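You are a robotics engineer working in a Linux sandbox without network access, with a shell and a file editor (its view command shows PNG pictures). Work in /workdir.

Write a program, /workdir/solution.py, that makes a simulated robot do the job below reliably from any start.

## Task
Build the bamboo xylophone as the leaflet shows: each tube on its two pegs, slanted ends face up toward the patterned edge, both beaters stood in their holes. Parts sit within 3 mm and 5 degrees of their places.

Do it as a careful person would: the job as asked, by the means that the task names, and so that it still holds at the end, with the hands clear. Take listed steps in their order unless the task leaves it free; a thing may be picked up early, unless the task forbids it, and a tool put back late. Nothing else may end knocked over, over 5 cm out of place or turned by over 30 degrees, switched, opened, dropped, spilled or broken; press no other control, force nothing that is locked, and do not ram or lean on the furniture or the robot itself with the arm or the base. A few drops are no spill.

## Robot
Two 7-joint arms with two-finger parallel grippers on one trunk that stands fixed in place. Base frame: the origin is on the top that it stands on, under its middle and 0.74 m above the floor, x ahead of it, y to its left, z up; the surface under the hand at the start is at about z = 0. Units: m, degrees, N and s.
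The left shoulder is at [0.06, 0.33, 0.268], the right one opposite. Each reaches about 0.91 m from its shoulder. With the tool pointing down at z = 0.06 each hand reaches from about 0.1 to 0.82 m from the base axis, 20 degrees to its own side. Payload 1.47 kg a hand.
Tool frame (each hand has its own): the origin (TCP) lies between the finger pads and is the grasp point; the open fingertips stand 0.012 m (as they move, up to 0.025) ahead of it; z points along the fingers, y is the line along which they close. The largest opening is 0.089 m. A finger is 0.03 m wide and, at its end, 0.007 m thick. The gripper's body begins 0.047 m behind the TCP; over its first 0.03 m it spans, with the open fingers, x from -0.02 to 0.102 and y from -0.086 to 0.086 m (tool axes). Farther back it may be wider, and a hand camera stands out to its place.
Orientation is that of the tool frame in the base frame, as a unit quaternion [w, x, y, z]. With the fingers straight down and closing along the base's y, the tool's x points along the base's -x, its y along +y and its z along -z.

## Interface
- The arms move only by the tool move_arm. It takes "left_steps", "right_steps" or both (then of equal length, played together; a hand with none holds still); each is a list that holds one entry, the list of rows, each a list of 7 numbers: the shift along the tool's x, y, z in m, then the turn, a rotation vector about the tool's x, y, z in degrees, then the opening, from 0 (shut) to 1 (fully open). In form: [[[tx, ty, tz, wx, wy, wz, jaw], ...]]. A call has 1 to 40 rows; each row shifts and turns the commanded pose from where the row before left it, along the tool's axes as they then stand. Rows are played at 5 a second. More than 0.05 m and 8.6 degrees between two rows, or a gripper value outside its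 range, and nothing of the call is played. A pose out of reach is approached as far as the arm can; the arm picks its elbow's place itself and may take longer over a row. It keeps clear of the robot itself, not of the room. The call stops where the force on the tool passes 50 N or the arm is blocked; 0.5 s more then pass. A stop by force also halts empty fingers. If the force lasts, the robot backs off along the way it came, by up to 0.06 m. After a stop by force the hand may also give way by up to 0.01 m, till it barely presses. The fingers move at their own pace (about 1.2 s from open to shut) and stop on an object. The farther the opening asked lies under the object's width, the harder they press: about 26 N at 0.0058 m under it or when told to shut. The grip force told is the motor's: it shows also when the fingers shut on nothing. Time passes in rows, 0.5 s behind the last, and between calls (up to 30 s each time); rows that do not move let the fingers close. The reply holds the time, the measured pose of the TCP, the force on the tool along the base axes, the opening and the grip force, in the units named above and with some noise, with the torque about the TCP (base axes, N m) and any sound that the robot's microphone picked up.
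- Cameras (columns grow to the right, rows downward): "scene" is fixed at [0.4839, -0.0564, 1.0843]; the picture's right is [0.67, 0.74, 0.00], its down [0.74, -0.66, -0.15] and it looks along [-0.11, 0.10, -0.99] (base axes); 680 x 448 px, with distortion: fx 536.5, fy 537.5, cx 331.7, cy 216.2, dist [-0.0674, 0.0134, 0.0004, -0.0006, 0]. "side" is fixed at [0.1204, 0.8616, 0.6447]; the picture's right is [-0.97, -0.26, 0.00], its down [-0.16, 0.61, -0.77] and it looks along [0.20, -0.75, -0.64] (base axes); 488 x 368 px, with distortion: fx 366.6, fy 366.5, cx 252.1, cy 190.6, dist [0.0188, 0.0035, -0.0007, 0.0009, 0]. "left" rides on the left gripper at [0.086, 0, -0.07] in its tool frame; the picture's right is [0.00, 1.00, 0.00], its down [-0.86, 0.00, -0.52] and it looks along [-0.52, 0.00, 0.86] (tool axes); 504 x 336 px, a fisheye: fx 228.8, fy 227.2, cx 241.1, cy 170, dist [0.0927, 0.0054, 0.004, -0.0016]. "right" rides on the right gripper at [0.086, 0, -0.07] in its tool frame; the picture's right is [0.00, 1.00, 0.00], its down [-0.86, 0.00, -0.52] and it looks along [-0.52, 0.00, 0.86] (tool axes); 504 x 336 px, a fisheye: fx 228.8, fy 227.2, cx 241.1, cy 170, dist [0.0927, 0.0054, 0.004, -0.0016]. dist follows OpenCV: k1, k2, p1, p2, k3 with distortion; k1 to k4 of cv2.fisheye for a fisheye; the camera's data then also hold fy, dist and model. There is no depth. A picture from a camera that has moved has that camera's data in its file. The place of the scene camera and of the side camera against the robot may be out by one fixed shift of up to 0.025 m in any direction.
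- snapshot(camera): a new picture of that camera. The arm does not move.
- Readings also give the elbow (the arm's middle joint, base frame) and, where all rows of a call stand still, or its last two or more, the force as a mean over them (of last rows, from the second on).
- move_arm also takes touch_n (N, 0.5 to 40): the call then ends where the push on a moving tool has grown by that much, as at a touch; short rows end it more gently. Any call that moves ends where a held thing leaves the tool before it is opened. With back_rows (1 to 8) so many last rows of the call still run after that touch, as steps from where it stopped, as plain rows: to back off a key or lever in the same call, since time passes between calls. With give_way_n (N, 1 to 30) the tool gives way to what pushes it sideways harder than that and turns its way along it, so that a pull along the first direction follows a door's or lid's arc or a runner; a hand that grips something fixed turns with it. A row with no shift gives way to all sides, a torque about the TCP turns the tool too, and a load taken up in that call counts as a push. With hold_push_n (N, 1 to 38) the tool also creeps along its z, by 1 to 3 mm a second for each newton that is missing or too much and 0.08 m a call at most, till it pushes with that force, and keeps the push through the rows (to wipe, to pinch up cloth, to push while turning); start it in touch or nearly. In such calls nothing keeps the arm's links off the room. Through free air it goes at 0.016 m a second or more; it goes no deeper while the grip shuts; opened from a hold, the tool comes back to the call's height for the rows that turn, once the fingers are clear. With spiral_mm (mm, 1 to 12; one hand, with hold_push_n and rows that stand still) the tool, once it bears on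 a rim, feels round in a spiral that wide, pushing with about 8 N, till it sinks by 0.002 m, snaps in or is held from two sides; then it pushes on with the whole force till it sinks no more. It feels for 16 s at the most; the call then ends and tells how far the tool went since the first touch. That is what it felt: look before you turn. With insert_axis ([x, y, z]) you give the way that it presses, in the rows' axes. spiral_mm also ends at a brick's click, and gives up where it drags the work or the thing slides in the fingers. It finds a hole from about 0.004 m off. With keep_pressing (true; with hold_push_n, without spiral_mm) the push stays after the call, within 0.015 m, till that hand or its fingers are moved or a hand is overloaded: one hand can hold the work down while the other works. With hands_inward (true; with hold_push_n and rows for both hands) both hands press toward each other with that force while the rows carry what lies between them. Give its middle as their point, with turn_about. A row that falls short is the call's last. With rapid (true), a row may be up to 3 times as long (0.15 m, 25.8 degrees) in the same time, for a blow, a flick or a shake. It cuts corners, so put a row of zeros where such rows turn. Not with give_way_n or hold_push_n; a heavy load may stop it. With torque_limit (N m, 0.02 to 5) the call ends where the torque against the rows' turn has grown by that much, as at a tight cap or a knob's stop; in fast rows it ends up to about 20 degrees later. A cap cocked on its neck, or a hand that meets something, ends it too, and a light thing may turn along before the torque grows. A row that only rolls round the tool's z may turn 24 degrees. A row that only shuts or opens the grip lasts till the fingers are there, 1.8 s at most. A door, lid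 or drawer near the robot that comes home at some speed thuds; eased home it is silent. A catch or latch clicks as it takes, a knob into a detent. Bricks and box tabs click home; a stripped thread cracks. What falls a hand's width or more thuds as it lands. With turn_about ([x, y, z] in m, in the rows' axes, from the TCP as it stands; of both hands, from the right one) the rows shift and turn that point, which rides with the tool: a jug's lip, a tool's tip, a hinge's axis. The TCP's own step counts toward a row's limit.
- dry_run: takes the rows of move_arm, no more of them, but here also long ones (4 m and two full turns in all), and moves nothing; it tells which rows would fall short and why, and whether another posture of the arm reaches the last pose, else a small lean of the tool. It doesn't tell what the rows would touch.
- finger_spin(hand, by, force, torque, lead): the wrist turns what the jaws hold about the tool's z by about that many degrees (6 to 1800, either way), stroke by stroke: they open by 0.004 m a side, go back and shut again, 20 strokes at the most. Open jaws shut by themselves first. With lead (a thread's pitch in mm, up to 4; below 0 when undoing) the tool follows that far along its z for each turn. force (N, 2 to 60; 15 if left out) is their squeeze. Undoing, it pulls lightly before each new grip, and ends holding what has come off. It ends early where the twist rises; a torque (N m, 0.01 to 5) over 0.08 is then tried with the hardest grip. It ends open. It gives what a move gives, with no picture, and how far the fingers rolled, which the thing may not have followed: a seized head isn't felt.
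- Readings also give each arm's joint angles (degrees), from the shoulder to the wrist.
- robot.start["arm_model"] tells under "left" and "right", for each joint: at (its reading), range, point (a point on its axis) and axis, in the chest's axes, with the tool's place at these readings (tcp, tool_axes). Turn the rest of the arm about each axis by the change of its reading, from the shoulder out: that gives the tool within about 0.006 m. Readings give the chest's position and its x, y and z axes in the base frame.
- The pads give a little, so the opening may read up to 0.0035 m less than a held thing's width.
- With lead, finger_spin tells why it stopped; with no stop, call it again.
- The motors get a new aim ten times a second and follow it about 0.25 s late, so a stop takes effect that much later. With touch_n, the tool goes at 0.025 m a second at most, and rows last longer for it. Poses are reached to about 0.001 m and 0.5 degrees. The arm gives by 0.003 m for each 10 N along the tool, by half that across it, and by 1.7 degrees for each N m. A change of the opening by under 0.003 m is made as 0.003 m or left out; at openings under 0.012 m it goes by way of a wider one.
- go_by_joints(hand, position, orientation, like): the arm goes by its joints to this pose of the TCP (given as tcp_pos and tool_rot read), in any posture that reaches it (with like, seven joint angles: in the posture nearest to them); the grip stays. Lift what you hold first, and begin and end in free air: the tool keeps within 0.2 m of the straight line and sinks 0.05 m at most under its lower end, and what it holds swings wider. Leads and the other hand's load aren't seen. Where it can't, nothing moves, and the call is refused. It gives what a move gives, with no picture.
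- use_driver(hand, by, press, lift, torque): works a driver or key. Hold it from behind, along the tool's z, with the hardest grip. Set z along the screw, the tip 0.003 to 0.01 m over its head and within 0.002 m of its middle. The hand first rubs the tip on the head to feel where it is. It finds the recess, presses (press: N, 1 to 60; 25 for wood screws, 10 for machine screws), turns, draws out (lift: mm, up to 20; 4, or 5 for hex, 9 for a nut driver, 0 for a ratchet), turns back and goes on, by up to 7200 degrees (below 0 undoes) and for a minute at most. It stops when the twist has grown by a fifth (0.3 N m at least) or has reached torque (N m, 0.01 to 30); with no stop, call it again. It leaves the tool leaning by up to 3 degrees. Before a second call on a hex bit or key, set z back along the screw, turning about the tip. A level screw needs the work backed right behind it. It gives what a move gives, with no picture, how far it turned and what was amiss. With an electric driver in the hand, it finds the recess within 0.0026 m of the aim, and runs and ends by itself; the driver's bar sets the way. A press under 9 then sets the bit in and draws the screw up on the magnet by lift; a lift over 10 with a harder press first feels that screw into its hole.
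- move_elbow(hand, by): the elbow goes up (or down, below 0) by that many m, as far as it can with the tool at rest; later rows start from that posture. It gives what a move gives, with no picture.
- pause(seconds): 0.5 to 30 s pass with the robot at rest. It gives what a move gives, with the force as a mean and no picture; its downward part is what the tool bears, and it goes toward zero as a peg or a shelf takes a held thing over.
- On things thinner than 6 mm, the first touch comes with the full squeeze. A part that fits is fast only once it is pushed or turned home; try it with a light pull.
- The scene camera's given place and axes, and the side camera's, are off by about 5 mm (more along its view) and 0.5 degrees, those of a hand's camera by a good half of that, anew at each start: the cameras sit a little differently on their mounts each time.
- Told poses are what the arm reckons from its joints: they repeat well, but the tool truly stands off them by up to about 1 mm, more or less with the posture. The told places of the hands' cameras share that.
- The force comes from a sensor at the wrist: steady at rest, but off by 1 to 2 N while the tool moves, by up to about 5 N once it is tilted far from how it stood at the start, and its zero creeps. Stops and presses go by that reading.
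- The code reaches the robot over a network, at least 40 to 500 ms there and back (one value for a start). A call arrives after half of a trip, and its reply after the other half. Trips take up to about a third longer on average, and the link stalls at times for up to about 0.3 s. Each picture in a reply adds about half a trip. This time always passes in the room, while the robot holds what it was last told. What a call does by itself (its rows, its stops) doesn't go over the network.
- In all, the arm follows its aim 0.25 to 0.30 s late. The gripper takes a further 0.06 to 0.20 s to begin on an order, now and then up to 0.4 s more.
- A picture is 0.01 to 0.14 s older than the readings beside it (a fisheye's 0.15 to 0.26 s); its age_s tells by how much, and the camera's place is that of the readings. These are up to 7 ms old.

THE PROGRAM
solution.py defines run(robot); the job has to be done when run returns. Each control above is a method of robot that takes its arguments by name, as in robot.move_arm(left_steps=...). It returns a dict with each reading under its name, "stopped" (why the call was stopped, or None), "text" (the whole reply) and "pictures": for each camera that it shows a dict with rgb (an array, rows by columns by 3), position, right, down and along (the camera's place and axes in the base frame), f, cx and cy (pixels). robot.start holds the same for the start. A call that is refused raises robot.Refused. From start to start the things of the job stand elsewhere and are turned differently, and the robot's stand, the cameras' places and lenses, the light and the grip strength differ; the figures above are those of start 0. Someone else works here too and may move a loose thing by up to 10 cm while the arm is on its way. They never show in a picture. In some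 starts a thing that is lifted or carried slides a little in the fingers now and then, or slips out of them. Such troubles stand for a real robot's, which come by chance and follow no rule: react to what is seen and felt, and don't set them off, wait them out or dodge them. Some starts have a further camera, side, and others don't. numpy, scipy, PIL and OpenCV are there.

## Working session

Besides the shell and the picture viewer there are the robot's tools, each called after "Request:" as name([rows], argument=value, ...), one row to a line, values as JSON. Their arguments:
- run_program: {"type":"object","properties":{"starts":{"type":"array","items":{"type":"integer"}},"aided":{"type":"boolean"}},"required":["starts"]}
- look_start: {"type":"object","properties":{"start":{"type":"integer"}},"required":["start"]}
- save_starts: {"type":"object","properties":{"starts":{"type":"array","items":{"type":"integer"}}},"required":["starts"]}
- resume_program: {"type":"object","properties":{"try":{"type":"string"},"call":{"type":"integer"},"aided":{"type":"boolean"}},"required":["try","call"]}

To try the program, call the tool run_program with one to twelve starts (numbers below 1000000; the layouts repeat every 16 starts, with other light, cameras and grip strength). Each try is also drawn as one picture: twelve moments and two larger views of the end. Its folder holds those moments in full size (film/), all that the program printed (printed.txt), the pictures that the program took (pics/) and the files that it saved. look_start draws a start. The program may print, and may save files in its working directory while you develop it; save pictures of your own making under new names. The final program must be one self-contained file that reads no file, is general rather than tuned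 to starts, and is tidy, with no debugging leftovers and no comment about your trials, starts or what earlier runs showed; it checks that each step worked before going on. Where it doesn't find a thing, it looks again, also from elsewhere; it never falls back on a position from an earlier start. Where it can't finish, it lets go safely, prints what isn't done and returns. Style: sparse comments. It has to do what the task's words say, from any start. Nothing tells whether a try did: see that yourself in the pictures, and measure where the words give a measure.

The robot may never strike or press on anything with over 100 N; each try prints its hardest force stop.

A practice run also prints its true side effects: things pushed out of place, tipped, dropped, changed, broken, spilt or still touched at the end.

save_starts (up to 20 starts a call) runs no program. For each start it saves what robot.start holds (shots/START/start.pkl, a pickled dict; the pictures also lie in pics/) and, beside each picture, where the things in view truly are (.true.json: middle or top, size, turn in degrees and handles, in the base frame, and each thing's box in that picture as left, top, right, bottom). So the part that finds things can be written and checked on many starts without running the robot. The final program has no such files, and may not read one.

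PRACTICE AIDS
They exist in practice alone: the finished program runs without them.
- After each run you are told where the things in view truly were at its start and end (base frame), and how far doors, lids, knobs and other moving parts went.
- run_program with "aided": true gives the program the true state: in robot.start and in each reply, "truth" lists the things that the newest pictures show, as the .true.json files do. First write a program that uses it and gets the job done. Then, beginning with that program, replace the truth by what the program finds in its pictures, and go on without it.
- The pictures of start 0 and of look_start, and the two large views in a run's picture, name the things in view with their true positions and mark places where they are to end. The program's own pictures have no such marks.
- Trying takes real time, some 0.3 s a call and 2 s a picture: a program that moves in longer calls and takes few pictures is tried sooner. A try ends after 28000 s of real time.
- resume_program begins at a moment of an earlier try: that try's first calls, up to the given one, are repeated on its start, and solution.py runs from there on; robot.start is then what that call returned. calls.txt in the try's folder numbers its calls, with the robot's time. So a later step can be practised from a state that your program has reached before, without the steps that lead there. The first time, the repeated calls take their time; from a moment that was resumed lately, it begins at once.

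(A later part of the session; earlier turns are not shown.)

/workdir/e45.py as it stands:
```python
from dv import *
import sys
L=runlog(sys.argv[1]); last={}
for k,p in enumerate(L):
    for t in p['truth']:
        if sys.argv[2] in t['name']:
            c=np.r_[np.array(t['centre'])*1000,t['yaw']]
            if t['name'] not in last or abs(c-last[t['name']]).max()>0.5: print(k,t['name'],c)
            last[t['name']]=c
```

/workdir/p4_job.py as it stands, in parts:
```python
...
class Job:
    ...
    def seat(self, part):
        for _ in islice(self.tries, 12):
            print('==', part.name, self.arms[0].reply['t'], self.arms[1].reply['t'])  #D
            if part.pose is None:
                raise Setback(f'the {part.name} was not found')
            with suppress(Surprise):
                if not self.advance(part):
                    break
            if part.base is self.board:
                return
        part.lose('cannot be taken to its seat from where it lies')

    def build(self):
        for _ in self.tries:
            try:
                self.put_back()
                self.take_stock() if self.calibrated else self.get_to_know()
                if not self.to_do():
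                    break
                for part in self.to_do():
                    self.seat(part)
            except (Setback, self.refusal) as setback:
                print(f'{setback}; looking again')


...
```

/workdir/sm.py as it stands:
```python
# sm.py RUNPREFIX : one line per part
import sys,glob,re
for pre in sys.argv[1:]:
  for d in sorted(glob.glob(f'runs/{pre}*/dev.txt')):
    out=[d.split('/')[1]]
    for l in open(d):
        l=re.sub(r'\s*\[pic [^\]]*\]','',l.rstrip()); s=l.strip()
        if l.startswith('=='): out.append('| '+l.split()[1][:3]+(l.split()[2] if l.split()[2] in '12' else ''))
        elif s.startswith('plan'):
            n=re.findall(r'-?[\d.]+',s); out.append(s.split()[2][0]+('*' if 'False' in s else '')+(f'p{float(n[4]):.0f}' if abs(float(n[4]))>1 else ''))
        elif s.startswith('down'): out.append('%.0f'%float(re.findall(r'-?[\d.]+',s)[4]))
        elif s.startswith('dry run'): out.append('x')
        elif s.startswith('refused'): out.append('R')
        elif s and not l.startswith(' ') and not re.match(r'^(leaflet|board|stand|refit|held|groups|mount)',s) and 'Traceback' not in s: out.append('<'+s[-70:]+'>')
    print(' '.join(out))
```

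```bash
cd /workdir; python3 sm.py 034 | sed 's/; looking again//g; s/cannot be taken to its seat from where it lies/STUCK/g' | cut -c1-1000; for s in 1 4; do python3 e45.py 034_start$s board | head -8; done
```

```text
034_start0 | tre1 r 1 | tre2 r 1 | pin r 1 | pur lp15 x l x lp15 x lp-30 x rp15 1 | blu r 0 | tea l 1 | gre l 0 | yel l 0 | ora l 0 | red r 0 | bea1 r 0 | bea2 r <DROP beater 2 at 0.94 z 0.159> <the right arm stopped: the held thing left the tool> <the beater 2 slipped out> | bea2 <the beater 2 was not found> | bea2 <the beater 2 was not found> | bea2 <the beater 2 was not found> | bea2 <beater 2 STUCK> | bea2 <the beater 2 was not found> | bea2 <beater 2 STUCK> | bea2 <the beater 2 was not found> | bea2 <the beater 2 was not found> <beater 2 STUCK> <Not in place: beater 2.>
034_start1 | tre1 r 1 | tre2 r 1 | pin l 1 | pur l 1 | blu r -0 | tea l -0 | gre l 0 | yel r 0 | ora lp15 0 | red lp15 0 | bea1 l <DROP beater 1 at 0.11 z 0.160> <the left arm stopped: the held thing left the tool> <the beater 1 slipped out> | bea1 r 0 | bea2 r -1 <the beater 2 leans> | bea2 r -1 <the beater 2 leans> | bea2 r -1 <The xylophone is built.>
034_start14 | tre1 r 0 | tre2 r 11 13 11 12 1 | pin l -0 | pur l 1 | blu lp15 19 -0 | tea l -0 | gre l 0 | yel lp15 -0 | ora lp30 -1 | red l -0 | bea1 l <DROP beater 1 at 0.43 z 0.212> <the left arm stopped: the held thing left the tool> <the beater 1 slipped out> | bea1 lp-35 15 16 16 2 <the beater 1 leans> | bea1 l -0 | bea2 l 1 <The xylophone is built.>
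034_start3 | tre1 r 1 | tre2 r 1 | pin l -0 | pur l 1 | blu l 0 | tea l 0 | gre l <the green tube is not where it was> | gre l -0 | yel l 0 | ora lp15 10 -0 | red l 16 -0 | bea1 l <DROP beater 1 at 0.20 z 0.159> <the left arm stopped: the held thing left the tool> <the beater 1 slipped out> | bea1 l* | bea1 lp-35 x lp-35 x l* | bea1 rp-35 17 16 15 15 15 16 15 17 15 15 17 15 <the beater 1 does not go into its seat> | bea1 lp-45 16 16 16 16 16 16 -1 <the beater 1 did not stay where it was put> <the beater 1 leans> | bea1 l -0 | bea2 l 1 <The xylophone is built.>
034_start4 | tre1 r 11 10 13 1 | tre2 r 1 | pin r 20 -0 | pur rp30 19 20 0 | blu l -0 | tea r 0 | gre r 0 | yel l 1 | ora r x r -0 | red r -0 | bea1 r <DROP beater 1 at 0.29 z 0.161> <the right arm stopped: the held thing left the tool> <the beater 1 slipped out> | bea1 r* | bea1 rp-45 16 16 17 16 16 16 16 3 <the beater 1 did not stay where it was put> | bea1 <the beater 1 was not found> | bea1 <the beater 1 was not found> <the beater 1 leans> | bea1 r 1 | bea2 r 12 1 <the beater 1 leans> | bea1 l 0 <The xylophone is built.>
034_start5 | tre1 r 1 | tre2 l 1 | pin r -1 | pur r*p30 | pur l 1 | blu l -0 | tea lp15 -0 | gre l 1 | yel r <the yellow tube is not where it was> | yel r 0 | ora l 0 | red r -0 | bea1 r <DROP beater 1 at 0.65 z 0.236> <the right arm stopped: the held thing left the tool> <the beater 1 slipped out> | bea1 <beater 1 STUCK> | bea1 <beater 1 STUCK> | bea1 <the beater 1 was not found> | bea1 <beater 1 STUCK> | bea1 <beater 1 STUCK> | bea1 <the beater 1 was not found> | bea1 <beater 1 STUCK> <beater 1 STUCK> <Not in place: beater 1, beater 2.>
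0 xylophone board [ 294.   71.    9. -168.]
124 xylophone board [ 295.   73.    9. -167.]
0 xylophone board [ 439. -217.    9.  -21.]
215 xylophone board [ 441. -215.    9.  -21.]
216 xylophone board [ 441. -215.    9.  -22.]
```

```bash
cd /workdir && ls && wc -l p1_geom.py p2_vision.py p3_motion.py p4_job.py p5_dev.py && cat mk.sh && ls runs | tail -20
```

```text
b1.py
b2.py
b3.py
b4.py
bak
c1.py
cg.sh
devlib.py
dv.py
e1.py
e10.py
e11.py
e12.py
e13.py
e14.py
e15.py
e16.py
e17.py
e18.py
e19.py
e2.py
e20.py
e21.py
e22.py
e23.py
e24.py
e25.py
e26.py
e27.py
e28.py
e29.py
e3.py
e30.py
e31.py
e32.py
e33.py
e4.py
e40.py
e41.py
e42.py
e43.py
e44.py
e45.py
e46.py
e5.py
e6.py
e7.py
e8.py
e9.py
ed.py
fit0.py
fix5r.npy
fix5r2.npy
geo.py
hs.py
hv.py
kin.py
l1.py
lay.py
lf0.py
lf1.py
lf2.py
lf3.py
lf4.py
lf5.py
lf6.py
lf7.py
lg.sh
mk.sh
mkstate.py
os_.py
p1_geom.py
p2_vision.py
p3_motion.py
p4_job.py
p4_old.py
p5_dev.py
pics
pt.py
pv.py
roll.pkl
rs.py
runs
sab.py
sab.sh
shots
sm.py
solution.py
start0
sv.py
t1.py
t10.py
t2.py
t3.py
t4.py
t5.py
t6.py
t7.py
t8.py
t9.py
truth.py
v
zm.py
  283 p1_geom.py
  384 p2_vision.py
  267 p3_motion.py
  764 p4_job.py
   72 p5_dev.py
 1770 total
#!/bin/bash
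# mk.sh: dev build; mk.sh final: clean build
cd /workdir
if [ "$1" = final ]; then cat p1_geom.py p2_vision.py p3_motion.py p4_job.py | grep -v '#D$' > solution.py
else cat p1_geom.py p2_vision.py p3_motion.py p4_job.py p5_dev.py > solution.py; fi
python3 -c "import ast;ast.parse(open('solution.py').read())"
032_start8
032_start9
033_start0
033_start10
033_start12
033_start14
033_start19
033_start22
033_start26
033_start4
033_start5
033_start6
033_start7
033_start8
034_start0
034_start1
034_start14
034_start3
034_start4
034_start5
```

```bash
cd /workdir && cat p4_job.py
```

```text
# ---------------------------------------------------------------- the job

ON_TABLE = (4, 4, 0.5, 0.12, 0.12, 2)
# Places of the left hand's camera with the tool's yaw and pitch; those of the right hand are mirrored.
LOOKING_AHEAD = [(0.17, 0.52, 0.5, 0, 18), (0.17, 0.12, 0.5, 0, 18)]
LOOKING_DOWN = [(x, y, 0.48, 90, -31) for x, y in ((0.26, -0.1), (0.46, 0.12), (0.44, 0.42), (0.26, 0.66))]
PITCHES, ROLLS = (0, 15, -15, 30, -30), (0, 8, -8, 16, -16)
PROBES = 0.0013 * np.array([(0, 0), (0, 0), (1, 0), (-1, 0), (0, 1), (0, -1), (2, 0), (-2, 0), (1, 1), (-1, -1), (1, -1), (-1, 1)])
# The robot's own columns, and the far side of the table where other kits lie.
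KEEP_OUT = np.vstack([np.c_[grid([0.06], [-0.33, 0.33], np.arange(0, 0.2, 0.02)), [0.065, *[0.053] * 9] * 2],
                      np.c_[grid([0.06], [-0.33, 0.33], [0.22, 0.26, 0.3]), [0.08] * 6],
                      np.c_[grid([0], [0], np.arange(0, 0.3, 0.03)), [0.055] * 10],
                      np.c_[grid([0.69, 0.74], np.linspace(-0.6, 0.6, 25), [0.02, 0.07, 0.12]), [0.029] * 150]])


def flat(pose):
    return shift(pose[:3, 3] * (1, 1, 0)) @ turn(Z * heading(pose))


def turned(points, step):
    return [shift([x, y, 0]) @ turn(Z * yaw) for x, y in points for yaw in range(0, 360, step)]


def along(origin, axis):
    """A frame with x along an axis and y level."""
    return frame(origin, axis, Z - axis[2] * axis)


def on(base, place):
    return place if base is None else None if base.pose is None else base.pose @ place


def lean(tool):
    """How far the line along which the fingers close is off level."""
    return np.degrees(np.arcsin(tool[2, 1]))


def backed_off(tool, distance):
    """The tool moved upward within the plane of its fingers or, if it leans far, straight back."""
    return shift(distance * (-tool[:3, 2] if tilt(tool) < 147 else unit(Z - tool[2, 1] * tool[:3, 1]))) @ tool


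class Grasp:
    """A tool pose in a part's stance. The fingertips' lower corner reaches `depth` under the frame `at`."""

    def __init__(self, at, yaw, pitch, depth, width, awkward=0, slack=0.012, seats=True):
        tips = downward((0.015 * np.sin(np.radians(abs(pitch))) - depth) * Z, yaw, pitch)
        self.pose, self.pivot = at @ tips @ shift(-fingertip(width) * Z), at @ turn(Z * yaw)
        self.width, self.opening, self.release = width, width + slack, width + 0.005
        self.awkward, self.seats = awkward + abs(pitch) / 10 + (0.012 - slack) * 300, seats


def grasps_across(point, width, depth, awkward, seats):
    """Grasps on a rod that lies along x. Those whose roll is in `seats` may take it straight to its seat."""
    for yaw, pitch, roll, slack in product((0, 180), PITCHES, ROLLS, (0.012, 0.006)):
        bite = depth - 0.00035 * max(abs(roll) - 6, 0)
        if bite > 0.002:
            yield Grasp(shift(point) @ turn(X * roll), yaw, pitch, bite, width, awkward + abs(roll) / 8, slack, roll in seats)


class Part:
    """A thing of the job. Its place is kept relative to the base that it sits on, if there is one."""
    spin, least = 1.5, 0.45

    def __init__(self, name, shape, seats=None):
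        self.name, self.shape, self.seats = name, shape, seats
        self.place = self.base = None
        self.last_seen = 0.3 * X

    @property
    def pose(self):
        return on(self.base, self.place)

    def lose(self, why):
        self.put(None)
        raise Setback(f'the {self.name} {why}')

    def put(self, place, base=None):
        self.place, self.base = place, base
        if place is not None:
            self.last_seen = apply(self.pose, self.shape.centre)

    def correct(self, pose):
        self.put(pose if self.base is None else inv(self.base.pose) @ pose, self.base)

    def balls(self, pose=None):
        return np.c_[apply(self.pose if pose is None else pose, self.shape.balls[:, :3]), self.shape.balls[:, 3]]

    def stance(self):
        """The frame that the grasps refer to."""
        return self.pose @ shift(self.shape.centre)

    def laid_flat(self):
        attitude = inv(self.stance()) @ self.pose
        balls = self.balls(attitude)
        return shift((balls[:, 3] - balls[:, 2]).max() * Z) @ attitude

    def showing(self):
        return self.shape

    def play_at_rest(self):
        """A frame on the part, how far it may be off in that frame's axes, and steps to try."""
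        return inv(self.pose) @ self.stance(), (4, 4, 0.6, self.spin, 0.4, 3), []

    def shows_at_rest(self, found):
        return found[0] > self.least

    def play_in_hand(self, pivot, view):
        slides = [(x, 0, z, 0, pitch, 0) for x, z, pitch in product((0.004, -0.004), (0, -0.005), (4, -4, 11, -11))]
        return pivot, (1.5, 0.7, 1.5, self.spin, 2, 1), slides

    def shows_in_hand(self, found):
        return found[0] > 0.2


class Tube(Part):
    depth, spin = PEG_TIP[0] - CUSHION[0], 8

    def stance(self):
        return along(self.pose[:3, 3], self.pose[:3, 0])

    def roll(self):
        return rotvec(inv(self.stance()) @ self.pose)[0]

    def grasps(self):
        yield from grasps_across(0 * X, 2 * TUBE_RADIUS, 0.006, 0, [roll for roll in ROLLS if abs(roll - self.roll()) < 7])
        for x in (0.035, -0.035):
            yield from grasps_across(x * X, 2 * TUBE_RADIUS, 0.006, 2, [])


class Post(Part):
    """A part that stands in holes. Its handles (point, width, depth) are the places to take it by if it has fallen over."""

    def stance(self):
        return super().stance() if tilt(self.pose) < 30 else along(apply(self.pose, self.handles[0][0]), self.pose[:3, 2])

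    def grasps(self):
        if tilt(self.pose) < 30:
            yield from self.upright_grasps()
            return
        _, width, depth = self.handles[0]
        for pitch, slack in product((45, 35, 55), (0.012, 0.006)):
            corner = shift(-0.015 * np.cos(np.radians(pitch)) * X)
            yield Grasp(corner, 0, -pitch, depth, width, (abs(pitch - 45) - pitch) / 10, slack)
        for k, (point, width, depth) in enumerate(self.handles):
            yield from grasps_across(apply(inv(self.stance()) @ self.pose, point), width, depth, k, [])


class Trestle(Post):
    depth = BOARD_TOP - TRESTLE_FOOT
    handles = [((0.07, 0, 0.05), 0.0126, 0.0045), ((-0.07, 0, 0.027), 0.015, 0.0045)]

    def upright_grasps(self):
        for yaw, pitch in product((0, 180), PITCHES):
            yield Grasp(np.eye(4), yaw, pitch, 0.01, 0.0116, yaw == 180)


class Beater(Post):
    depth = BOARD_TOP - BEATER_FOOT
    handles = [(BEATER_HEAD * Z, 0.016, 0.0063), (0.085 * Z, 0.006, 0.004), (0.055 * Z, 0.006, 0.0035), (0.025 * Z, 0.006, 0.0025)]
    head = head_shape()

    def upright_grasps(self):
        for yaw, pitch in product(range(0, 360, 45), PITCHES):
            yield Grasp(np.eye(4), yaw, pitch, 0.007, 0.016)

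    def foot_height(self):
        return apply(self.pose, BEATER_FOOT * Z)[2]

    def in_hole(self):
        return tilt(self.pose) < 30 and self.foot_height() < BOARD_TOP - self.depth / 2

    def showing(self):
        return self.head if self.in_hole() else self.shape

    def play_at_rest(self):
        if not self.in_hole():
            return super().play_at_rest()
        return shift(0.0125 * Z), (0.1, 0.1, 0.01, 4, 4, 0.01), grid([0], [0], [0], [-5, 0, 5], [-5, 0, 5], [0])

    def shows_at_rest(self, found):
        return found[int(self.in_hole())] > self.least

    def play_in_hand(self, pivot, view):
        """One picture doesn't tell how far off so small a thing is, so that distance is kept."""
        head = centres(self.shape, self.pose)
        slides = grid([-0.004, 0, 0.004], [0], [0], [0], [-11, -5, 0, 5, 11], [0])
        return inv(self.pose) @ frame(head, view.tool[:3, 0], head - view.eye), (2, 0.7, 0.01, 1, 2, 1), slides

    def shows_in_hand(self, found):
        return found[1 if self.in_hole() else 2] > 0.3

    def feel(self, eye):
        """Corrects the distance from the camera by the height at which the foot has met the board or the hole's floor."""
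        height, sight = self.foot_height(), unit(centres(self.shape, self.pose) - eye)
        level = BEATER_FOOT if self.in_hole() else np.clip(height, BOARD_TOP - 0.003, BOARD_TOP)
        print('   felt', height * 1000, level * 1000)  #D
        self.put(shift(sight * np.clip(level - height, -0.007, 0.007) * sight[2] / max(sight[2] ** 2, 0.25)) @ self.pose)


class Hold:
    """A part in a hand: its pose in the tool frame, and where it came from."""

    def __init__(self, part, arm, grasp):
        self.part, self.arm, self.grasp = part, arm, grasp
        self.origin = part.place, part.base
        self.pivot = inv(part.pose) @ part.stance() @ grasp.pivot
        self.pose = inv(arm.pose) @ part.pose
        self.pose[1, 3] -= (inv(arm.pose) @ part.stance() @ grasp.pose)[1, 3]

    def take(self, pose):
        self.pose = inv(self.arm.pose) @ pose
        self.part.put(pose)

    def tool_at(self, pose):
        return pose @ inv(self.pose)


class Job:
    def __init__(self, robot):
        self.arms, self.refusal = [Arm(robot, 'right'), Arm(robot, 'left')], robot.Refused
        self.board, self.stand = Part('board', board_shape()), Part('stand', stand_shape())
        self.stand.least = 0.33
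        rails = [frame(np.r_[np.mean(holes, 0), 0], np.r_[np.subtract(*holes[::-1]), 0], Z) for holes in LEG_HOLES]
        pegs = [frame(apply(rails[0], [x, 0, z + TUBE_RADIUS]) * (1, 0, 1), -Y, Z) for x, z in zip(PEG_X, CUSHION)]
        trestle_seats = {self.board: rails, self.stand: turned(STAND_TRESTLES, 180)}
        beater_seats = {self.board: turned(BEATER_HOLES, 45), self.stand: turned(STAND_BEATERS, 45)}
        self.trestles = [Trestle(f'trestle {k + 1}', trestle_shape(), trestle_seats) for k in range(2)]
        self.tubes = [Tube(f'{NAMES[k]} tube', tube_shape(k), {self.board: [pegs[k]], self.stand: []}) for k in range(8)]
        self.beaters = [Beater(f'beater {k + 1}', beater_shape(), beater_seats) for k in range(2)]
        self.parts = self.trestles + self.tubes + self.beaters
        self.fixed, self.hold, self.surveys, self.calibrated, self.failed = KEEP_OUT, None, 0, False, []
        self.tries = iter(range(60))

    def room(self, without=None):
        things = [self.board, self.stand] + self.parts
        return Room(np.vstack([self.fixed] + [p.balls() for p in things if p.pose is not None and p is not without]))

    def rods(self, *without):
        return np.vstack([NO_RODS] + [placed_rods(p.shape, p.pose) for p in self.parts if p.pose is not None and p not in without])

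    def members(self, base):
        return [p for p in self.parts if p.base is base]

    def to_do(self):
        return [p for p in self.parts if p.base is not self.board]

    # ---- getting about

    def rise(self, arm):
        if arm.pose[2, 3] > TRAVEL_HEIGHT - 0.005:
            return
        room = self.room()
        for entry in self.entries(arm, arm.aim):
            way = self.way_down(entry, arm.aim, room, arm.jaw, strict=False)
            if way and arm.follow(arm.joints, way[::-1], room) is not None and arm.can_follow(way[::-1]):
                arm.move(way[::-1])
                break
        if arm.pose[2, 3] < TRAVEL_HEIGHT - 0.005:
            print('   no planned way up')  #D
            arm.move([shift((TRAVEL_HEIGHT - arm.aim[2, 3]) * Z) @ arm.aim])

    def take_turn(self, arm):
        """Parks the other arm and lifts this one to the travel height."""
        for other in self.arms:
            self.rise(other)
            if other is not arm and not other.parked:
                other.parked = other.jump(downward((0, 0.8 * other.side, 0.45), 180 + 97 * other.side))

    @staticmethod
    def entries(arm, pose):
        """Poses at the travel height from which to go down to this one."""
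        out = (pose[:3, 3] - arm.shoulder) * (1, 1, 0)
        for inward, sideways in ((0, 0), (0.06, 0), (0.03, 0.07), (0.03, -0.07), (0.14, 0), (-0.06, 0)):
            place = (np.clip(norm(out), 0.22, 0.56) - inward) * unit(out) + sideways * np.cross(Z, unit(out))
            yield shift(place - out + (TRAVEL_HEIGHT - pose[2, 3]) * Z) @ pose

    @staticmethod
    def way_down(entry, pose, room, opening, strict=True):
        least = min(0.008, room.clearance(pose, opening) - 0.001)
        for above in (0.06, 0.15, 0) if least > 0.002 or not strict else ():
            way = [entry, backed_off(pose, min(above, entry[2, 3] - pose[2, 3])), pose]
            poses = line_of_poses(*way[:2], 0.02, 10) + line_of_poses(*way[1:], 0.02, 10)
            if all(room.clearance(p, opening) >= least for p in poses):
                return way

    def ways_to(self, arm, pose, opening):
        """Yields ways down to a pose, with the joint angles at their top and at their end."""
        room = self.room()
        for entry in self.entries(arm, pose):
            way = self.way_down(entry, pose, room, opening)
            for joints in arm.postures(entry)[:16:15] if way else []:
                last = arm.follow(joints, way, room)
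                if last is not None:
                    yield way, joints, last

    def visit(self, arm, pose):
        """Takes the empty hand to a pose and returns the views from the travel height and from there."""
        self.take_turn(arm)
        for way, joints, _ in islice(self.ways_to(arm, pose, arm.jaw), 4):
            if arm.jump(way[0], joints) and arm.can_follow(way):
                high = arm.look()
                arm.move(way)
                return [high, arm.look()]
        return []

    def look_closely(self, arm, point):
        """Looks at a place from two opposite sides, each time from high up and from near by."""
        arm.grip(WIDEST)
        room, out, options = self.room(), (point - arm.shoulder) * (1, 1, 0), []
        middle = point - unit(out) * (norm(out) - np.clip(norm(out), 0.27, 0.55))
        for height, yaw in product((0.14, 0.18, 0.22), range(0, 180, 30)):
            pair = [downward(middle + height * Z, yaw + side) for side in (0, 180)]
            options.append((height - min(min(room.clearance(p, WIDEST) for p in pair), 0.05) * 2, pair))
        for _, pair in sorted(options, key=lambda option: option[0]):
            if all(next(self.ways_to(arm, pose, WIDEST), None) for pose in pair):
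                break
        return [self.visit(arm, pose) for pose in pair]

    def survey(self, viewpoints=LOOKING_DOWN):
        """Looks over the whole table, each time from somewhat other places."""
        views, offset = {}, [(0, 0, 0), (0.03, 0.1, 0), (-0.05, -0.06, 0)][self.surveys % 3]
        self.surveys += 1
        for arm in self.arms:
            self.take_turn(arm)
            arm.grip(WIDEST)
            views[arm] = []
            for *eye, yaw, pitch in viewpoints:
                tool = downward(0 * Z, yaw * arm.side, pitch)
                if arm.jump(shift(np.add(eye, offset) * (1, arm.side, 1) - apply(tool, [0.086, 0, -0.07])) @ tool):
                    views[arm].append(arm.look())
< truncated lines 332-496 >
...ing) for distance in (0.003, 0.05)]
            for arm in self.arms if min(space) > 0.001 else []:
                failures = sum(p is part and a is arm and np.allclose(g.pose, grasp.pose) for p, a, g in self.failed)
                for joints in arm.postures(tool)[:1]:
                    cramped = max(0.02 - space[1], 0) * 150 + arm.crowding(tool)
                    picks.append((grasp.awkward + cramped + arm.strain(joints) + 0.3 * arm.parked + 2 * failures, arm, grasp, joints))
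        return sorted(picks, key=lambda pick: pick[0])

    def hidden(self, beater, pose, camera):
        """Whether something stands between a camera and the hole that a beater is to go into."""
        rods = self.rods(beater)
        hole, eye = apply(pose, BOARD_TOP * Z), camera[:3, 3] + beater.depth * Z
        return (segment_gap(hole, eye, rods[:, :3], rods[:, 3:6]) < rods[:, 6] + 0.008).any()

    def plans(self, part, places, base):
        """Yields an arm, a grasp, the way down to it with its first posture, and a place that can be reached with it."""
        room, options, tried = self.room(part), [], []
        picks = self.picks(part, [grasp for grasp in part.grasps() if grasp.seats or base is None])
        for arm in self.arms:
            for cost, _, grasp, first in [pick for pick in picks if pick[1] is arm][:24]:
                hold = inv(part.pose) @ part.stance() @ grasp.pose
                for k, place in enumerate(places):
                    target = on(base, place) @ hold
                    for last in arm.postures(target)[:1] if room.clearance(target, grasp.release) > -0.001 else []:
                        extra = k / 20 if base is None else 3 * (part in self.beaters and self.hidden(part, base.pose @ place, target @ arm.mount))
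                        options.append((cost + arm.strain(last) + abs(last[6] - first[6]) / 200 + extra, arm, grasp, hold, place))
        print('   options', len(picks), len(options))  #D
        for cost, arm, grasp, hold, place in sorted(options, key=lambda option: option[0]):
            tool, target = part.pose @ hold, on(base, place) @ hold
            lifted, over = backed_off(tool, 0.035), shift((part.depth + 0.015) * Z) @ target
            if tried.count((arm, grasp)) < 3:
                tried.append((arm, grasp))
                for way, top, joints in islice(self.ways_to(arm, backed_off(tool, 0.075), grasp.opening), 1):
                    joints = arm.follow(joints, [tool, lifted], room)
                    route = joints is not None and next(find_routes(arm, joints, room, lifted, over, grasp.width, part.balls(inv(hold))), None)
                    if route and arm.follow(route[1], [target], room) is not None:
                        print('   plan', base is not None, arm.name, show(grasp.pose), round(cost, 2), top, route[1], 'height %.2f' % max(p[2, 3] for p in route[0]))  #D
                        yield arm, grasp, way, top, place
                        tried += [(arm, like) for _, _, like, _ in picks if norm(apply(like.pose - grasp.pose, -0.15 * Z)) < 0.015] * 3

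    # ---- handling

    def approach(self, part, arm, grasp, way, top):
        """Goes down to just above a grasp, measuring the part on the way; tells whether the arm could."""
        self.take_turn(arm)
        arm.grip(grasp.opening)
        if not arm.jump(way[0], top) or not arm.can_follow(way + [part.stance() @ grasp.pose]):
            return False
        arm.go(way)
        planned = part.pose
        for height in (0.03, 0.015):
            if not self.check_part(part, [arm.look()], part in self.tubes):
                part.lose('is not where it was')
            if gap(planned, part.pose)[1] > 18:
                raise Surprise
            arm.go([backed_off(part.stance() @ grasp.pose, height)], step=0.01, touch_n=5)
        return True

    def pick(self, part, arm, grasp):
        arm.go([part.stance() @ grasp.pose], step=0.005, touch_n=4)
        print('   at pick', show(inv(part.stance() @ grasp.pose) @ arm.pose), arm.force)  #D
        self.hold = Hold(part, arm, grasp)
        arm.grip(0)
        print('   gripped', arm.opening, arm.force, show(inv(part.stance() @ grasp.pose) @ arm.pose))  #D
        if not -0.004 < arm.opening - grasp.width < 0.002:
            self.let_go(grasp.opening)
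            part.lose('was missed')
        part.put(part.pose)
        arm.go([backed_off(arm.aim, 0.018)], step=0.004)
        arm.go([backed_off(arm.aim, 0.017)])
        self.check_hold()

    def check_hold(self):
        """Measures how the part sits in the fingers, where it may have slid, and returns the picture."""
        hold, part, arm = self.hold, self.hold.part, self.hold.arm
        view = arm.look()
        part.put(arm.pose @ hold.pose)
        if arm.opening < 0.002:
            self.hold = None
            part.lose('slipped out')
        pivot, spreads, slides = part.play_in_hand(hold.pivot, view)
        pose, found = track(part.showing(), [part.pose] + [nudged(part.pose, pivot, slide) for slide in slides], [view], spreads,
                            self.rods(part, *self.trestles), pivot)
        print('   held', show(inv(part.pose @ pivot) @ pose @ pivot), found, arm.opening)  #D
        hold.take(pose if part.shows_in_hand(found) else part.pose)
        return view

    def carry(self, place, base):
        hold, part, arm = self.hold, self.hold.part, self.hold.arm
        target = hold.tool_at(on(base, place))
        over = shift((part.depth + 0.015) * Z) @ target
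        if part in self.trestles and base is self.board:
            over = shift(-0.015 * np.sign(place[1, 3]) * base.pose[:3, 1]) @ over
        for poses, _ in find_routes(arm, arm.joints, self.room(part), arm.aim, over, hold.grasp.width, part.balls(hold.pose)):
            if arm.can_follow(poses[len(poses) % 2::2][-38:] + [target]):
                return arm.go(poses)
        raise Setback(f'there is no way to carry the {part.name}')

    def let_go(self, opening):
        arm, self.hold = self.hold.arm, None
        arm.grip(opening)
        arm.go([backed_off(arm.aim, 0.05)], step=0.01)

    def lay_down(self, place):
        hold = self.hold
        self.check_hold()
        target = hold.tool_at(place)
        hold.arm.move([shift(-0.004 * Z) @ target], step=0.003, touch_n=3)
        print('   laid', show(inv(target) @ hold.arm.pose), hold.arm.force)  #D
        hold.part.put(hold.arm.pose @ hold.pose)
        self.let_go(hold.grasp.opening)

    def sight(self, seat, base):
        """Measures the held part and its seat in one picture, and returns the seat's pose."""
        part, views = self.hold.part, [self.check_hold()]
        if not (part not in self.tubes and self.check_base(base, views, whole=False) or self.check_base(base, views)):
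            raise Setback(f'the {base.name} is not where it was')
        print('   align', show(inv(base.pose @ seat) @ part.pose))  #D
        return base.pose @ seat

    def insert(self, seat, base):
        """Lowers the held part into a seat; if it meets a rim, it is lifted and tried a little to the side."""
        hold, part, arm = self.hold, self.hold.part, self.hold.arm
        hover = shift((part.depth + 0.004) * Z)
        for x, y in PROBES:
            arm.go([shift(0.002 * Z) @ hover @ hold.tool_at(self.sight(seat, base))], step=0.01, touch_n=5)
            goal = self.sight(seat, base)
            target = hold.tool_at(goal)
            target = shift(x * np.cross(target[:3, 1], Z) + y * target[:3, 1]) @ target
            arm.go([hover @ target], step=0.005)
            stopped = arm.move([shift(-0.007 * Z) @ target], step=0.0015, touch_n=3)
            print('   down', x, y, (arm.pose - target)[:3, 3] * 1000, arm.force, stopped and stopped[:80])  #D
            if stopped and part in self.beaters:
                part.put(arm.pose @ hold.pose)
                part.feel(apply(arm.pose, arm.mount[:3, 3]))
                hold.take(part.pose)
            self.check_hold()
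            print('   is at', show(inv(goal) @ part.pose))  #D
            if (apply(inv(goal) @ part.pose, part.shape.feet) - part.shape.feet)[:, 2].max() < 0.006:
                if part in self.beaters:
                    self.rest_in_corner(goal, base)
                part.put(seat, base)
                return self.let_go(hold.grasp.release)
            arm.go([shift(part.depth / 2 * Z) @ arm.aim, shift(0.011 * Z) @ hover @ target], step=0.005)
        raise Setback(f'the {part.name} does not go into its seat')

    def rest_in_corner(self, goal, base):
        """Let go upright, a beater would topple in its wide, square hole; so it is first eased into a corner."""
        hold, arm = self.hold, self.hold.arm
        corner, foot = base.pose[:3, :3] @ (-1, -1, 0), apply(goal, BEATER_FOOT * Z)
        head = centres(hold.part.shape, goal) + 0.0011 * corner
        swing = np.degrees(np.cross(Z, head - 0.0033 * corner - centres(hold.part.shape, hold.part.pose)) / (BEATER_HEAD - BEATER_FOOT))
        lifted = shift(0.002 * Z) @ arm.aim
        arm.go([lifted, shift(foot + 0.0033 * corner) @ turn(swing) @ shift(-foot) @ lifted], step=0.001)
        offset = (head - centres(hold.part.shape, arm.pose @ hold.pose)) * (1, 1, 0)
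        print('   corner', swing, offset * 1000, arm.force)  #D
        arm.go([shift(offset - 0.0035 * Z) @ arm.aim], step=0.001)
        print('   corner', (head - centres(hold.part.shape, arm.pose @ hold.pose)) * 1000, arm.force, corner)  #D

    def deliver(self, place, base):
        part, arm = self.hold.part, self.hold.arm
        self.carry(place, base)
        self.lay_down(place) if base is None else self.insert(place, base)
        self.confirm(part, arm)

    def confirm(self, part, arm, twisted=False):
        views = [arm.look()]
        if part.base is not None:
            self.check_base(part.base, views, whole=False)
        if not self.check_part(part, views, twisted):
            part.lose('did not stay where it was put')

    def put_back(self):
        """Returns a part that is still held to where it came from or, failing that, sets it down where it is."""
        try:
            if self.hold:
                self.check_hold()
                self.deliver(*self.hold.origin)
        except Setback as setback:
            print(setback)
        if self.hold:
            arm = self.hold.arm
            arm.move([shift(-arm.aim[2, 3] * Z) @ arm.aim], step=0.004, touch_n=3)
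            self.hold.part.put(arm.pose @ self.hold.pose)
            self.let_go(self.hold.grasp.opening)

    def transfer(self, part, places, base):
        for arm, grasp, way, top, place in islice(self.plans(part, places, base), 12):
            if self.approach(part, arm, grasp, way, top):
                self.failed.append((part, arm, grasp))
                self.pick(part, arm, grasp)
                self.deliver(place, base)
                self.failed.pop()
                return True
        return False

    def roll(self, tube):
        """Rolls a tube by one stroke toward where its cut faces up. The fingers lean ahead, or it would only slide."""
        room, stance = self.room(tube), tube.stance()
        for angle in sorted(360 * np.arange(-1, 2) - tube.roll(), key=abs):
            way_over = np.linspace(0, -TUBE_RADIUS * np.radians(angle), 6)[1:, None] * stance[:3, 1]
            if not 10 < abs(angle) < 370 or min(room.gaps(tube.balls(pose)).min() for pose in shift(way_over) @ tube.pose) < 0.002:
                continue
            angle /= np.ceil(abs(angle) / 100)
            travel, leaning = -TUBE_RADIUS * np.radians(angle), turn(X * 18 * np.sign(angle))
            stroke = shift(travel * (stance + stance @ leaning)[:3, 1])
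            presses = [Grasp(leaning @ shift([x, -travel / 2, 0]), yaw, 0, -TUBE_RADIUS, 0.03, abs(x) * 50, slack=0)
                       for yaw in (90, -90) for x in (0, 0.02, -0.02)]
            for _, arm, press, _ in self.picks(tube, presses):
                start = stance @ press.pose
                way, top, joints = next(self.ways_to(arm, backed_off(start, 0.075), press.opening), [None] * 3)
                clear = way and room.clearance(stroke @ start, press.opening) > 0.003
                if clear and arm.follow(joints, [start, stroke @ start], room) is not None and self.approach(tube, arm, press, way, top):
                    print('   rolling', tube.roll(), angle)  #D
                    arm.move([backed_off(tube.stance() @ press.pose, -0.003)], step=0.002, touch_n=2)
                    print('   touch', show(inv(tube.stance() @ press.pose) @ arm.pose), arm.force)  #D
                    arm.move([arm.aim] * 3 + [stroke @ arm.aim], step=0.002, hold_push_n=3)
                    print('   stroke', show(inv(tube.stance() @ press.pose) @ arm.pose), arm.force)  #D
                    arm.go([backed_off(arm.aim, 0.05)], step=0.01)
                    tube.put(shift(travel * stance[:3, 1]) @ tube.pose @ turn(X * angle))
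                    self.confirm(tube, arm, twisted=True)
                    return True
        return False

    def advance(self, part):
        """Takes a part to its seat or, failing that, rolls it or puts it down in a better place; tells whether it could."""
        rolls = part in self.tubes and abs(part.pose[2, 0]) < 0.03 and part.pose[2, 3] < 0.03
        lying = part in self.tubes or tilt(part.pose) > 30
        return (self.transfer(part, self.free_seats(part, self.board), self.board)
                or rolls and abs(part.roll()) > 10 and self.roll(part)
                or lying and self.transfer(part, self.free_seats(part, self.stand), self.stand)
                or lying and self.transfer(part, self.free_spots(part), None)
                or rolls and self.roll(part))

    def seat(self, part):
        for _ in islice(self.tries, 12):
            print('==', part.name, self.arms[0].reply['t'], self.arms[1].reply['t'])  #D
            if part.pose is None:
                raise Setback(f'the {part.name} was not found')
            with suppress(Surprise):
                if not self.advance(part):
                    break
            if part.base is self.board:
                return
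        part.lose('cannot be taken to its seat from where it lies')

    def build(self):
        for _ in self.tries:
            try:
                self.put_back()
                self.take_stock() if self.calibrated else self.get_to_know()
                if not self.to_do():
                    break
                for part in self.to_do():
                    self.seat(part)
            except (Setback, self.refusal) as setback:
                print(f'{setback}; looking again')


def run(robot):
    job = Job(robot)
    job.build()
    try:
        job.put_back()
        job.take_turn(None)
    except (Setback, robot.Refused) as setback:
        print(setback)
    missing = ', '.join(part.name for part in job.to_do())
    print(f'Not in place: {missing}.' if missing else 'The xylophone is built.')
```

```bash
cd /workdir && sed -n 330,498p p4_job.py
```

```text
                if arm.jump(shift(np.add(eye, offset) * (1, arm.side, 1) - apply(tool, [0.086, 0, -0.07])) @ tool):
                    views[arm].append(arm.look())
        return views

    # ---- finding things

    def check_base(self, base, views, whole=True):
        """Corrects the pose of the board or the stand; tells whether it still shows there."""
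        members = self.members(base) if whole else []
        pose, found = fit(base.shape, flat(base.pose), views, ON_TABLE, self.rods(*members), [(p.shape, p.place) for p in members],
                          reaches=(6, 4, 2, 2))
        print('   base', base.name, show(inv(base.pose) @ pose), found)  #D
        if found[0] > base.least:
            base.put(pose)
        return found[0] > base.least

    def find_base(self, base, views, strictness=1):
        if base.place is not None and any(self.check_base(base, views, whole) for whole in (True, False)):
            return True
        members = [(p.shape, p.place) for p in self.members(base)]
        for score, pose in search_level(combined(base.shape, members), views, BOARD_TOP, 0.015):
            fits = [fit(base.shape, pose @ turn(Z * yaw), views, (8, 8, 1, 0.2, 0.2, 4), members=members) for yaw in (0, 180)]
            pose, found = max(fits, key=lambda item: item[1].sum())
            print('   found', base.name, round(score, 2), show(pose), found, fits[0][1], fits[1][1])  #D
            if score > 0.3 and found[0] > strictness * base.least:
                base.put(flat(pose))
                return True
        return False

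    def check_part(self, part, views, twisted=False):
        """Corrects the pose of a part that is at rest; tells whether it still shows there."""
        (pivot, spreads, steps), seated = part.play_at_rest(), part.base is self.board
        starts = [part.pose] + [nudged(part.pose, pivot, step) for step in steps]
        if twisted:
            starts += list(part.stance() @ twists(part.shape, range(0, 360, 45)))
        pose, found = track(part.showing(), starts, views, spreads, self.rods(part), pivot)
        moved = norm(centres(part.shape, pose - part.pose))
        print('   check', part.name, show(inv(part.pose @ pivot) @ pose @ pivot), found, centres(part.shape, pose - part.pose) * 1000)  #D
        if not part.shows_at_rest(found) or moved > (0.005 if seated and part not in self.beaters else 0.025):
            return False
        if not seated:
            part.correct(pose)
        elif part in self.beaters and moved > 0.0045:
            print(f'the {part.name} leans')
            part.put(pose)
        return True

    def find_tube(self, tube, views):
        for score, pose in search_level(tube.shape, views, TUBE_RADIUS, 0.004)[:1]:
            fits = [fit(tube.shape, pose @ turn(Z * yaw), views, (4, 4, 0.5, 10, 0.3, 3)) for yaw in (0, 180)]
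            pose, found = max(fits, key=lambda item: item[1][2])
            print('   found', tube.name, round(score, 2), show(pose), found)  #D
            if score > 0.6 and found[0] > 0.45:
                tube.put(pose)

    def locate(self, part, views):
        """Finds a part wherever and however it lies, which may be in its seat."""
        part.put(None)
        shape, others = part.shape, self.rods()
        for score, pose in search_fallen(shape, views, others, part.last_seen, 0.15):
            print('   candidate', part.name, round(score, 2), show(pose))  #D
            middle = apply(pose, shape.centre)
            if score < 0.3:
                break
            arm = min(self.arms, key=lambda arm: abs(norm((middle - arm.shoulder)[:2]) - 0.38))
            close = sum(self.look_closely(arm, middle), []) or views
            for score, pose in search_fallen(shape, close, others, middle, 0.02, 20000)[:1]:
                pose, found = track(shape, pose @ twists(shape, range(0, 360, 30)), close, (3, 3, 3, 8, 8, 8), others)
                print('   located', part.name, round(score, 2), show(pose), 'tilt %.0f' % tilt(pose), found)  #D
                if found[1] > 0.65 and part in self.beaters and self.stands_in_hole(part, pose, close):
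                    return
                if score > 0.4 and found[0] > 0.65 and found[1] > 0.25:
                    part.put(pose)
                    for seat in self.free_seats(part, self.board):
                        seen, meant = (apply(p, np.vstack([shape.centre, shape.feet])) for p in (pose, self.board.pose @ seat))
                        if norm(seen - meant, axis=1).max() < 0.006:
                            part.put(seat, self.board)
                    return

    def stands_in_hole(self, beater, pose, views):
        """A stick hardly shows on bamboo or under its head, so a head over a hole is taken to stand in it."""
        for base, holes in ((self.board, BEATER_HOLES), (self.stand, STAND_BEATERS)):
            for place in shift(np.c_[holes, [0, 0]]):
                if norm(centres(beater.shape, pose - base.pose @ place)) < 0.018:
                    beater.put(place, base)
                    if self.check_part(beater, views):
                        return True
        beater.put(None)
        return False

    def calibrate(self, arm, views):
        """Learns from the board how the camera sits on its mount."""
        visits = self.look_closely(arm, self.board.last_seen - 0.008 * Z)
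        mount, pose, found = calibrate(self.board.shape, self.board.pose, arm.mount, [[v] for v in views] + list(zip(*visits)))
        print('   mount', arm.name, show(inv(arm.mount) @ mount), show(pose), found)  #D
        if found < 0.6 or not all(visits):
            raise Setback(f'the {arm.name} camera could not be calibrated')
        arm.mount = mount
        self.board.put(flat(pose))
        for view in sum(visits, views):
            view.remount(mount)
        return sum(visits, [])

    def get_to_know(self):
        views, leaflet = self.survey(LOOKING_AHEAD + LOOKING_DOWN), Part('leaflet', leaflet_shape())
        self.fixed = np.vstack([KEEP_OUT] + [leaflet.balls(pose) for pose in find_leaflets(leaflet.shape, sum(views.values(), []))])
        views = {arm: [view for view in views[arm] if tilt(view.camera) > 160] for arm in self.arms}
        every = sum(views.values(), [])
        for part, (x, y) in zip(self.trestles + self.beaters, STAND_TRESTLES + STAND_BEATERS):
            part.place, part.base = shift([x, y, 0]), self.stand
        for base in (self.stand, self.board):
            if not self.find_base(base, every, strictness=0.5):
                raise Setback(f'the {base.name} was not found')
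        for arm in self.arms[::-1]:
            every += self.calibrate(arm, views[arm])
        if not self.find_base(self.stand, every):
            raise Setback('the stand was not found')
        self.calibrated = True
        for tube in self.tubes:
            self.find_tube(tube, every)
        for tube in self.tubes:
            if tube.pose is None:
                self.locate(tube, every)

    def take_stock(self):
        """Finds again whatever is not where it is thought to be."""
        views = sum(self.survey().values(), [])
        if not self.find_base(self.board, views):
            raise Setback('the board was not found')
        self.find_base(self.stand, views)
        covered = self.trestles if any(tube.base is self.board for tube in self.tubes) else []
        lost = [p for p in self.parts if p not in covered and (p.pose is None or not self.check_part(p, views))]
        for part in lost:
            part.put(None)
        for part in lost:
            self.locate(part, views)

    # ---- planning

    def free_seats(self, part, base):
        twins = [p.pose for p in self.parts if p is not part and p.seats is part.seats and p.pose is not None]
        return [seat for seat in part.seats[base] if all(gap(base.pose @ seat, twin)[0] > 0.02 for twin in twins)]

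    def free_spots(self, part):
        """Roomy places on the table from which a part can be taken straight to its seat."""
        room, seat, options = self.room(part), self.board.pose @ self.free_seats(part, self.board)[0], []
        lying = part.laid_flat()
        tool = lying @ inv(part.pose) @ part.stance() @ next(part.grasps()).pose
        arms = [arm for arm in self.arms if len(arm.postures(seat @ downward(0.05 * Z, 0)))] or self.arms
        for spot in turned(grid(np.arange(0.14, 0.5, 0.03), np.arange(-0.6, 0.61, 0.03)), 45):
            reach = {arm: norm((spot[:3, 3] - arm.shoulder)[:2]) for arm in self.arms}
            if any(0.24 < reach[arm] < 0.62 for arm in arms) and min(reach.values()) > 0.2:
                space = min(room.gaps(part.balls(spot @ lying)).min(), room.clearance(spot @ shift(0.03 * Z) @ tool, 0.03), 0.03)
                if space > 0.014 and np.greater(gap(spot, part.stance()), (0.03, 30)).any():
                    options.append((gap(spot, part.pose)[0] + gap(spot, seat)[0] / 2 - 15 * space, spot))
        spots = []
        for _, spot in sorted(options, key=lambda option: option[0]):
            if len(spots) < 24 and all(np.greater(gap(spot, other), (0.05, 80)).any() for other in spots):
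                spots += [spot] * any(len(arm.postures(spot @ tool)) for arm in arms)
        return [spot @ lying for spot in spots]

    def picks(self, part, grasps):
        """The grasps that an arm can reach, each with its cost, the arm and the joint angles, the best first."""
        room, picks = self.room(part), []
        for grasp in grasps:
            tool = part.stance() @ grasp.pose
            space = [room.clearance(backed_off(tool, distance), grasp.opening) for distance in (0.003, 0.05)]
            for arm in self.arms if min(space) > 0.001 else []:
                failures = sum(p is part and a is arm and np.allclose(g.pose, grasp.pose) for p, a, g in self.failed)
```

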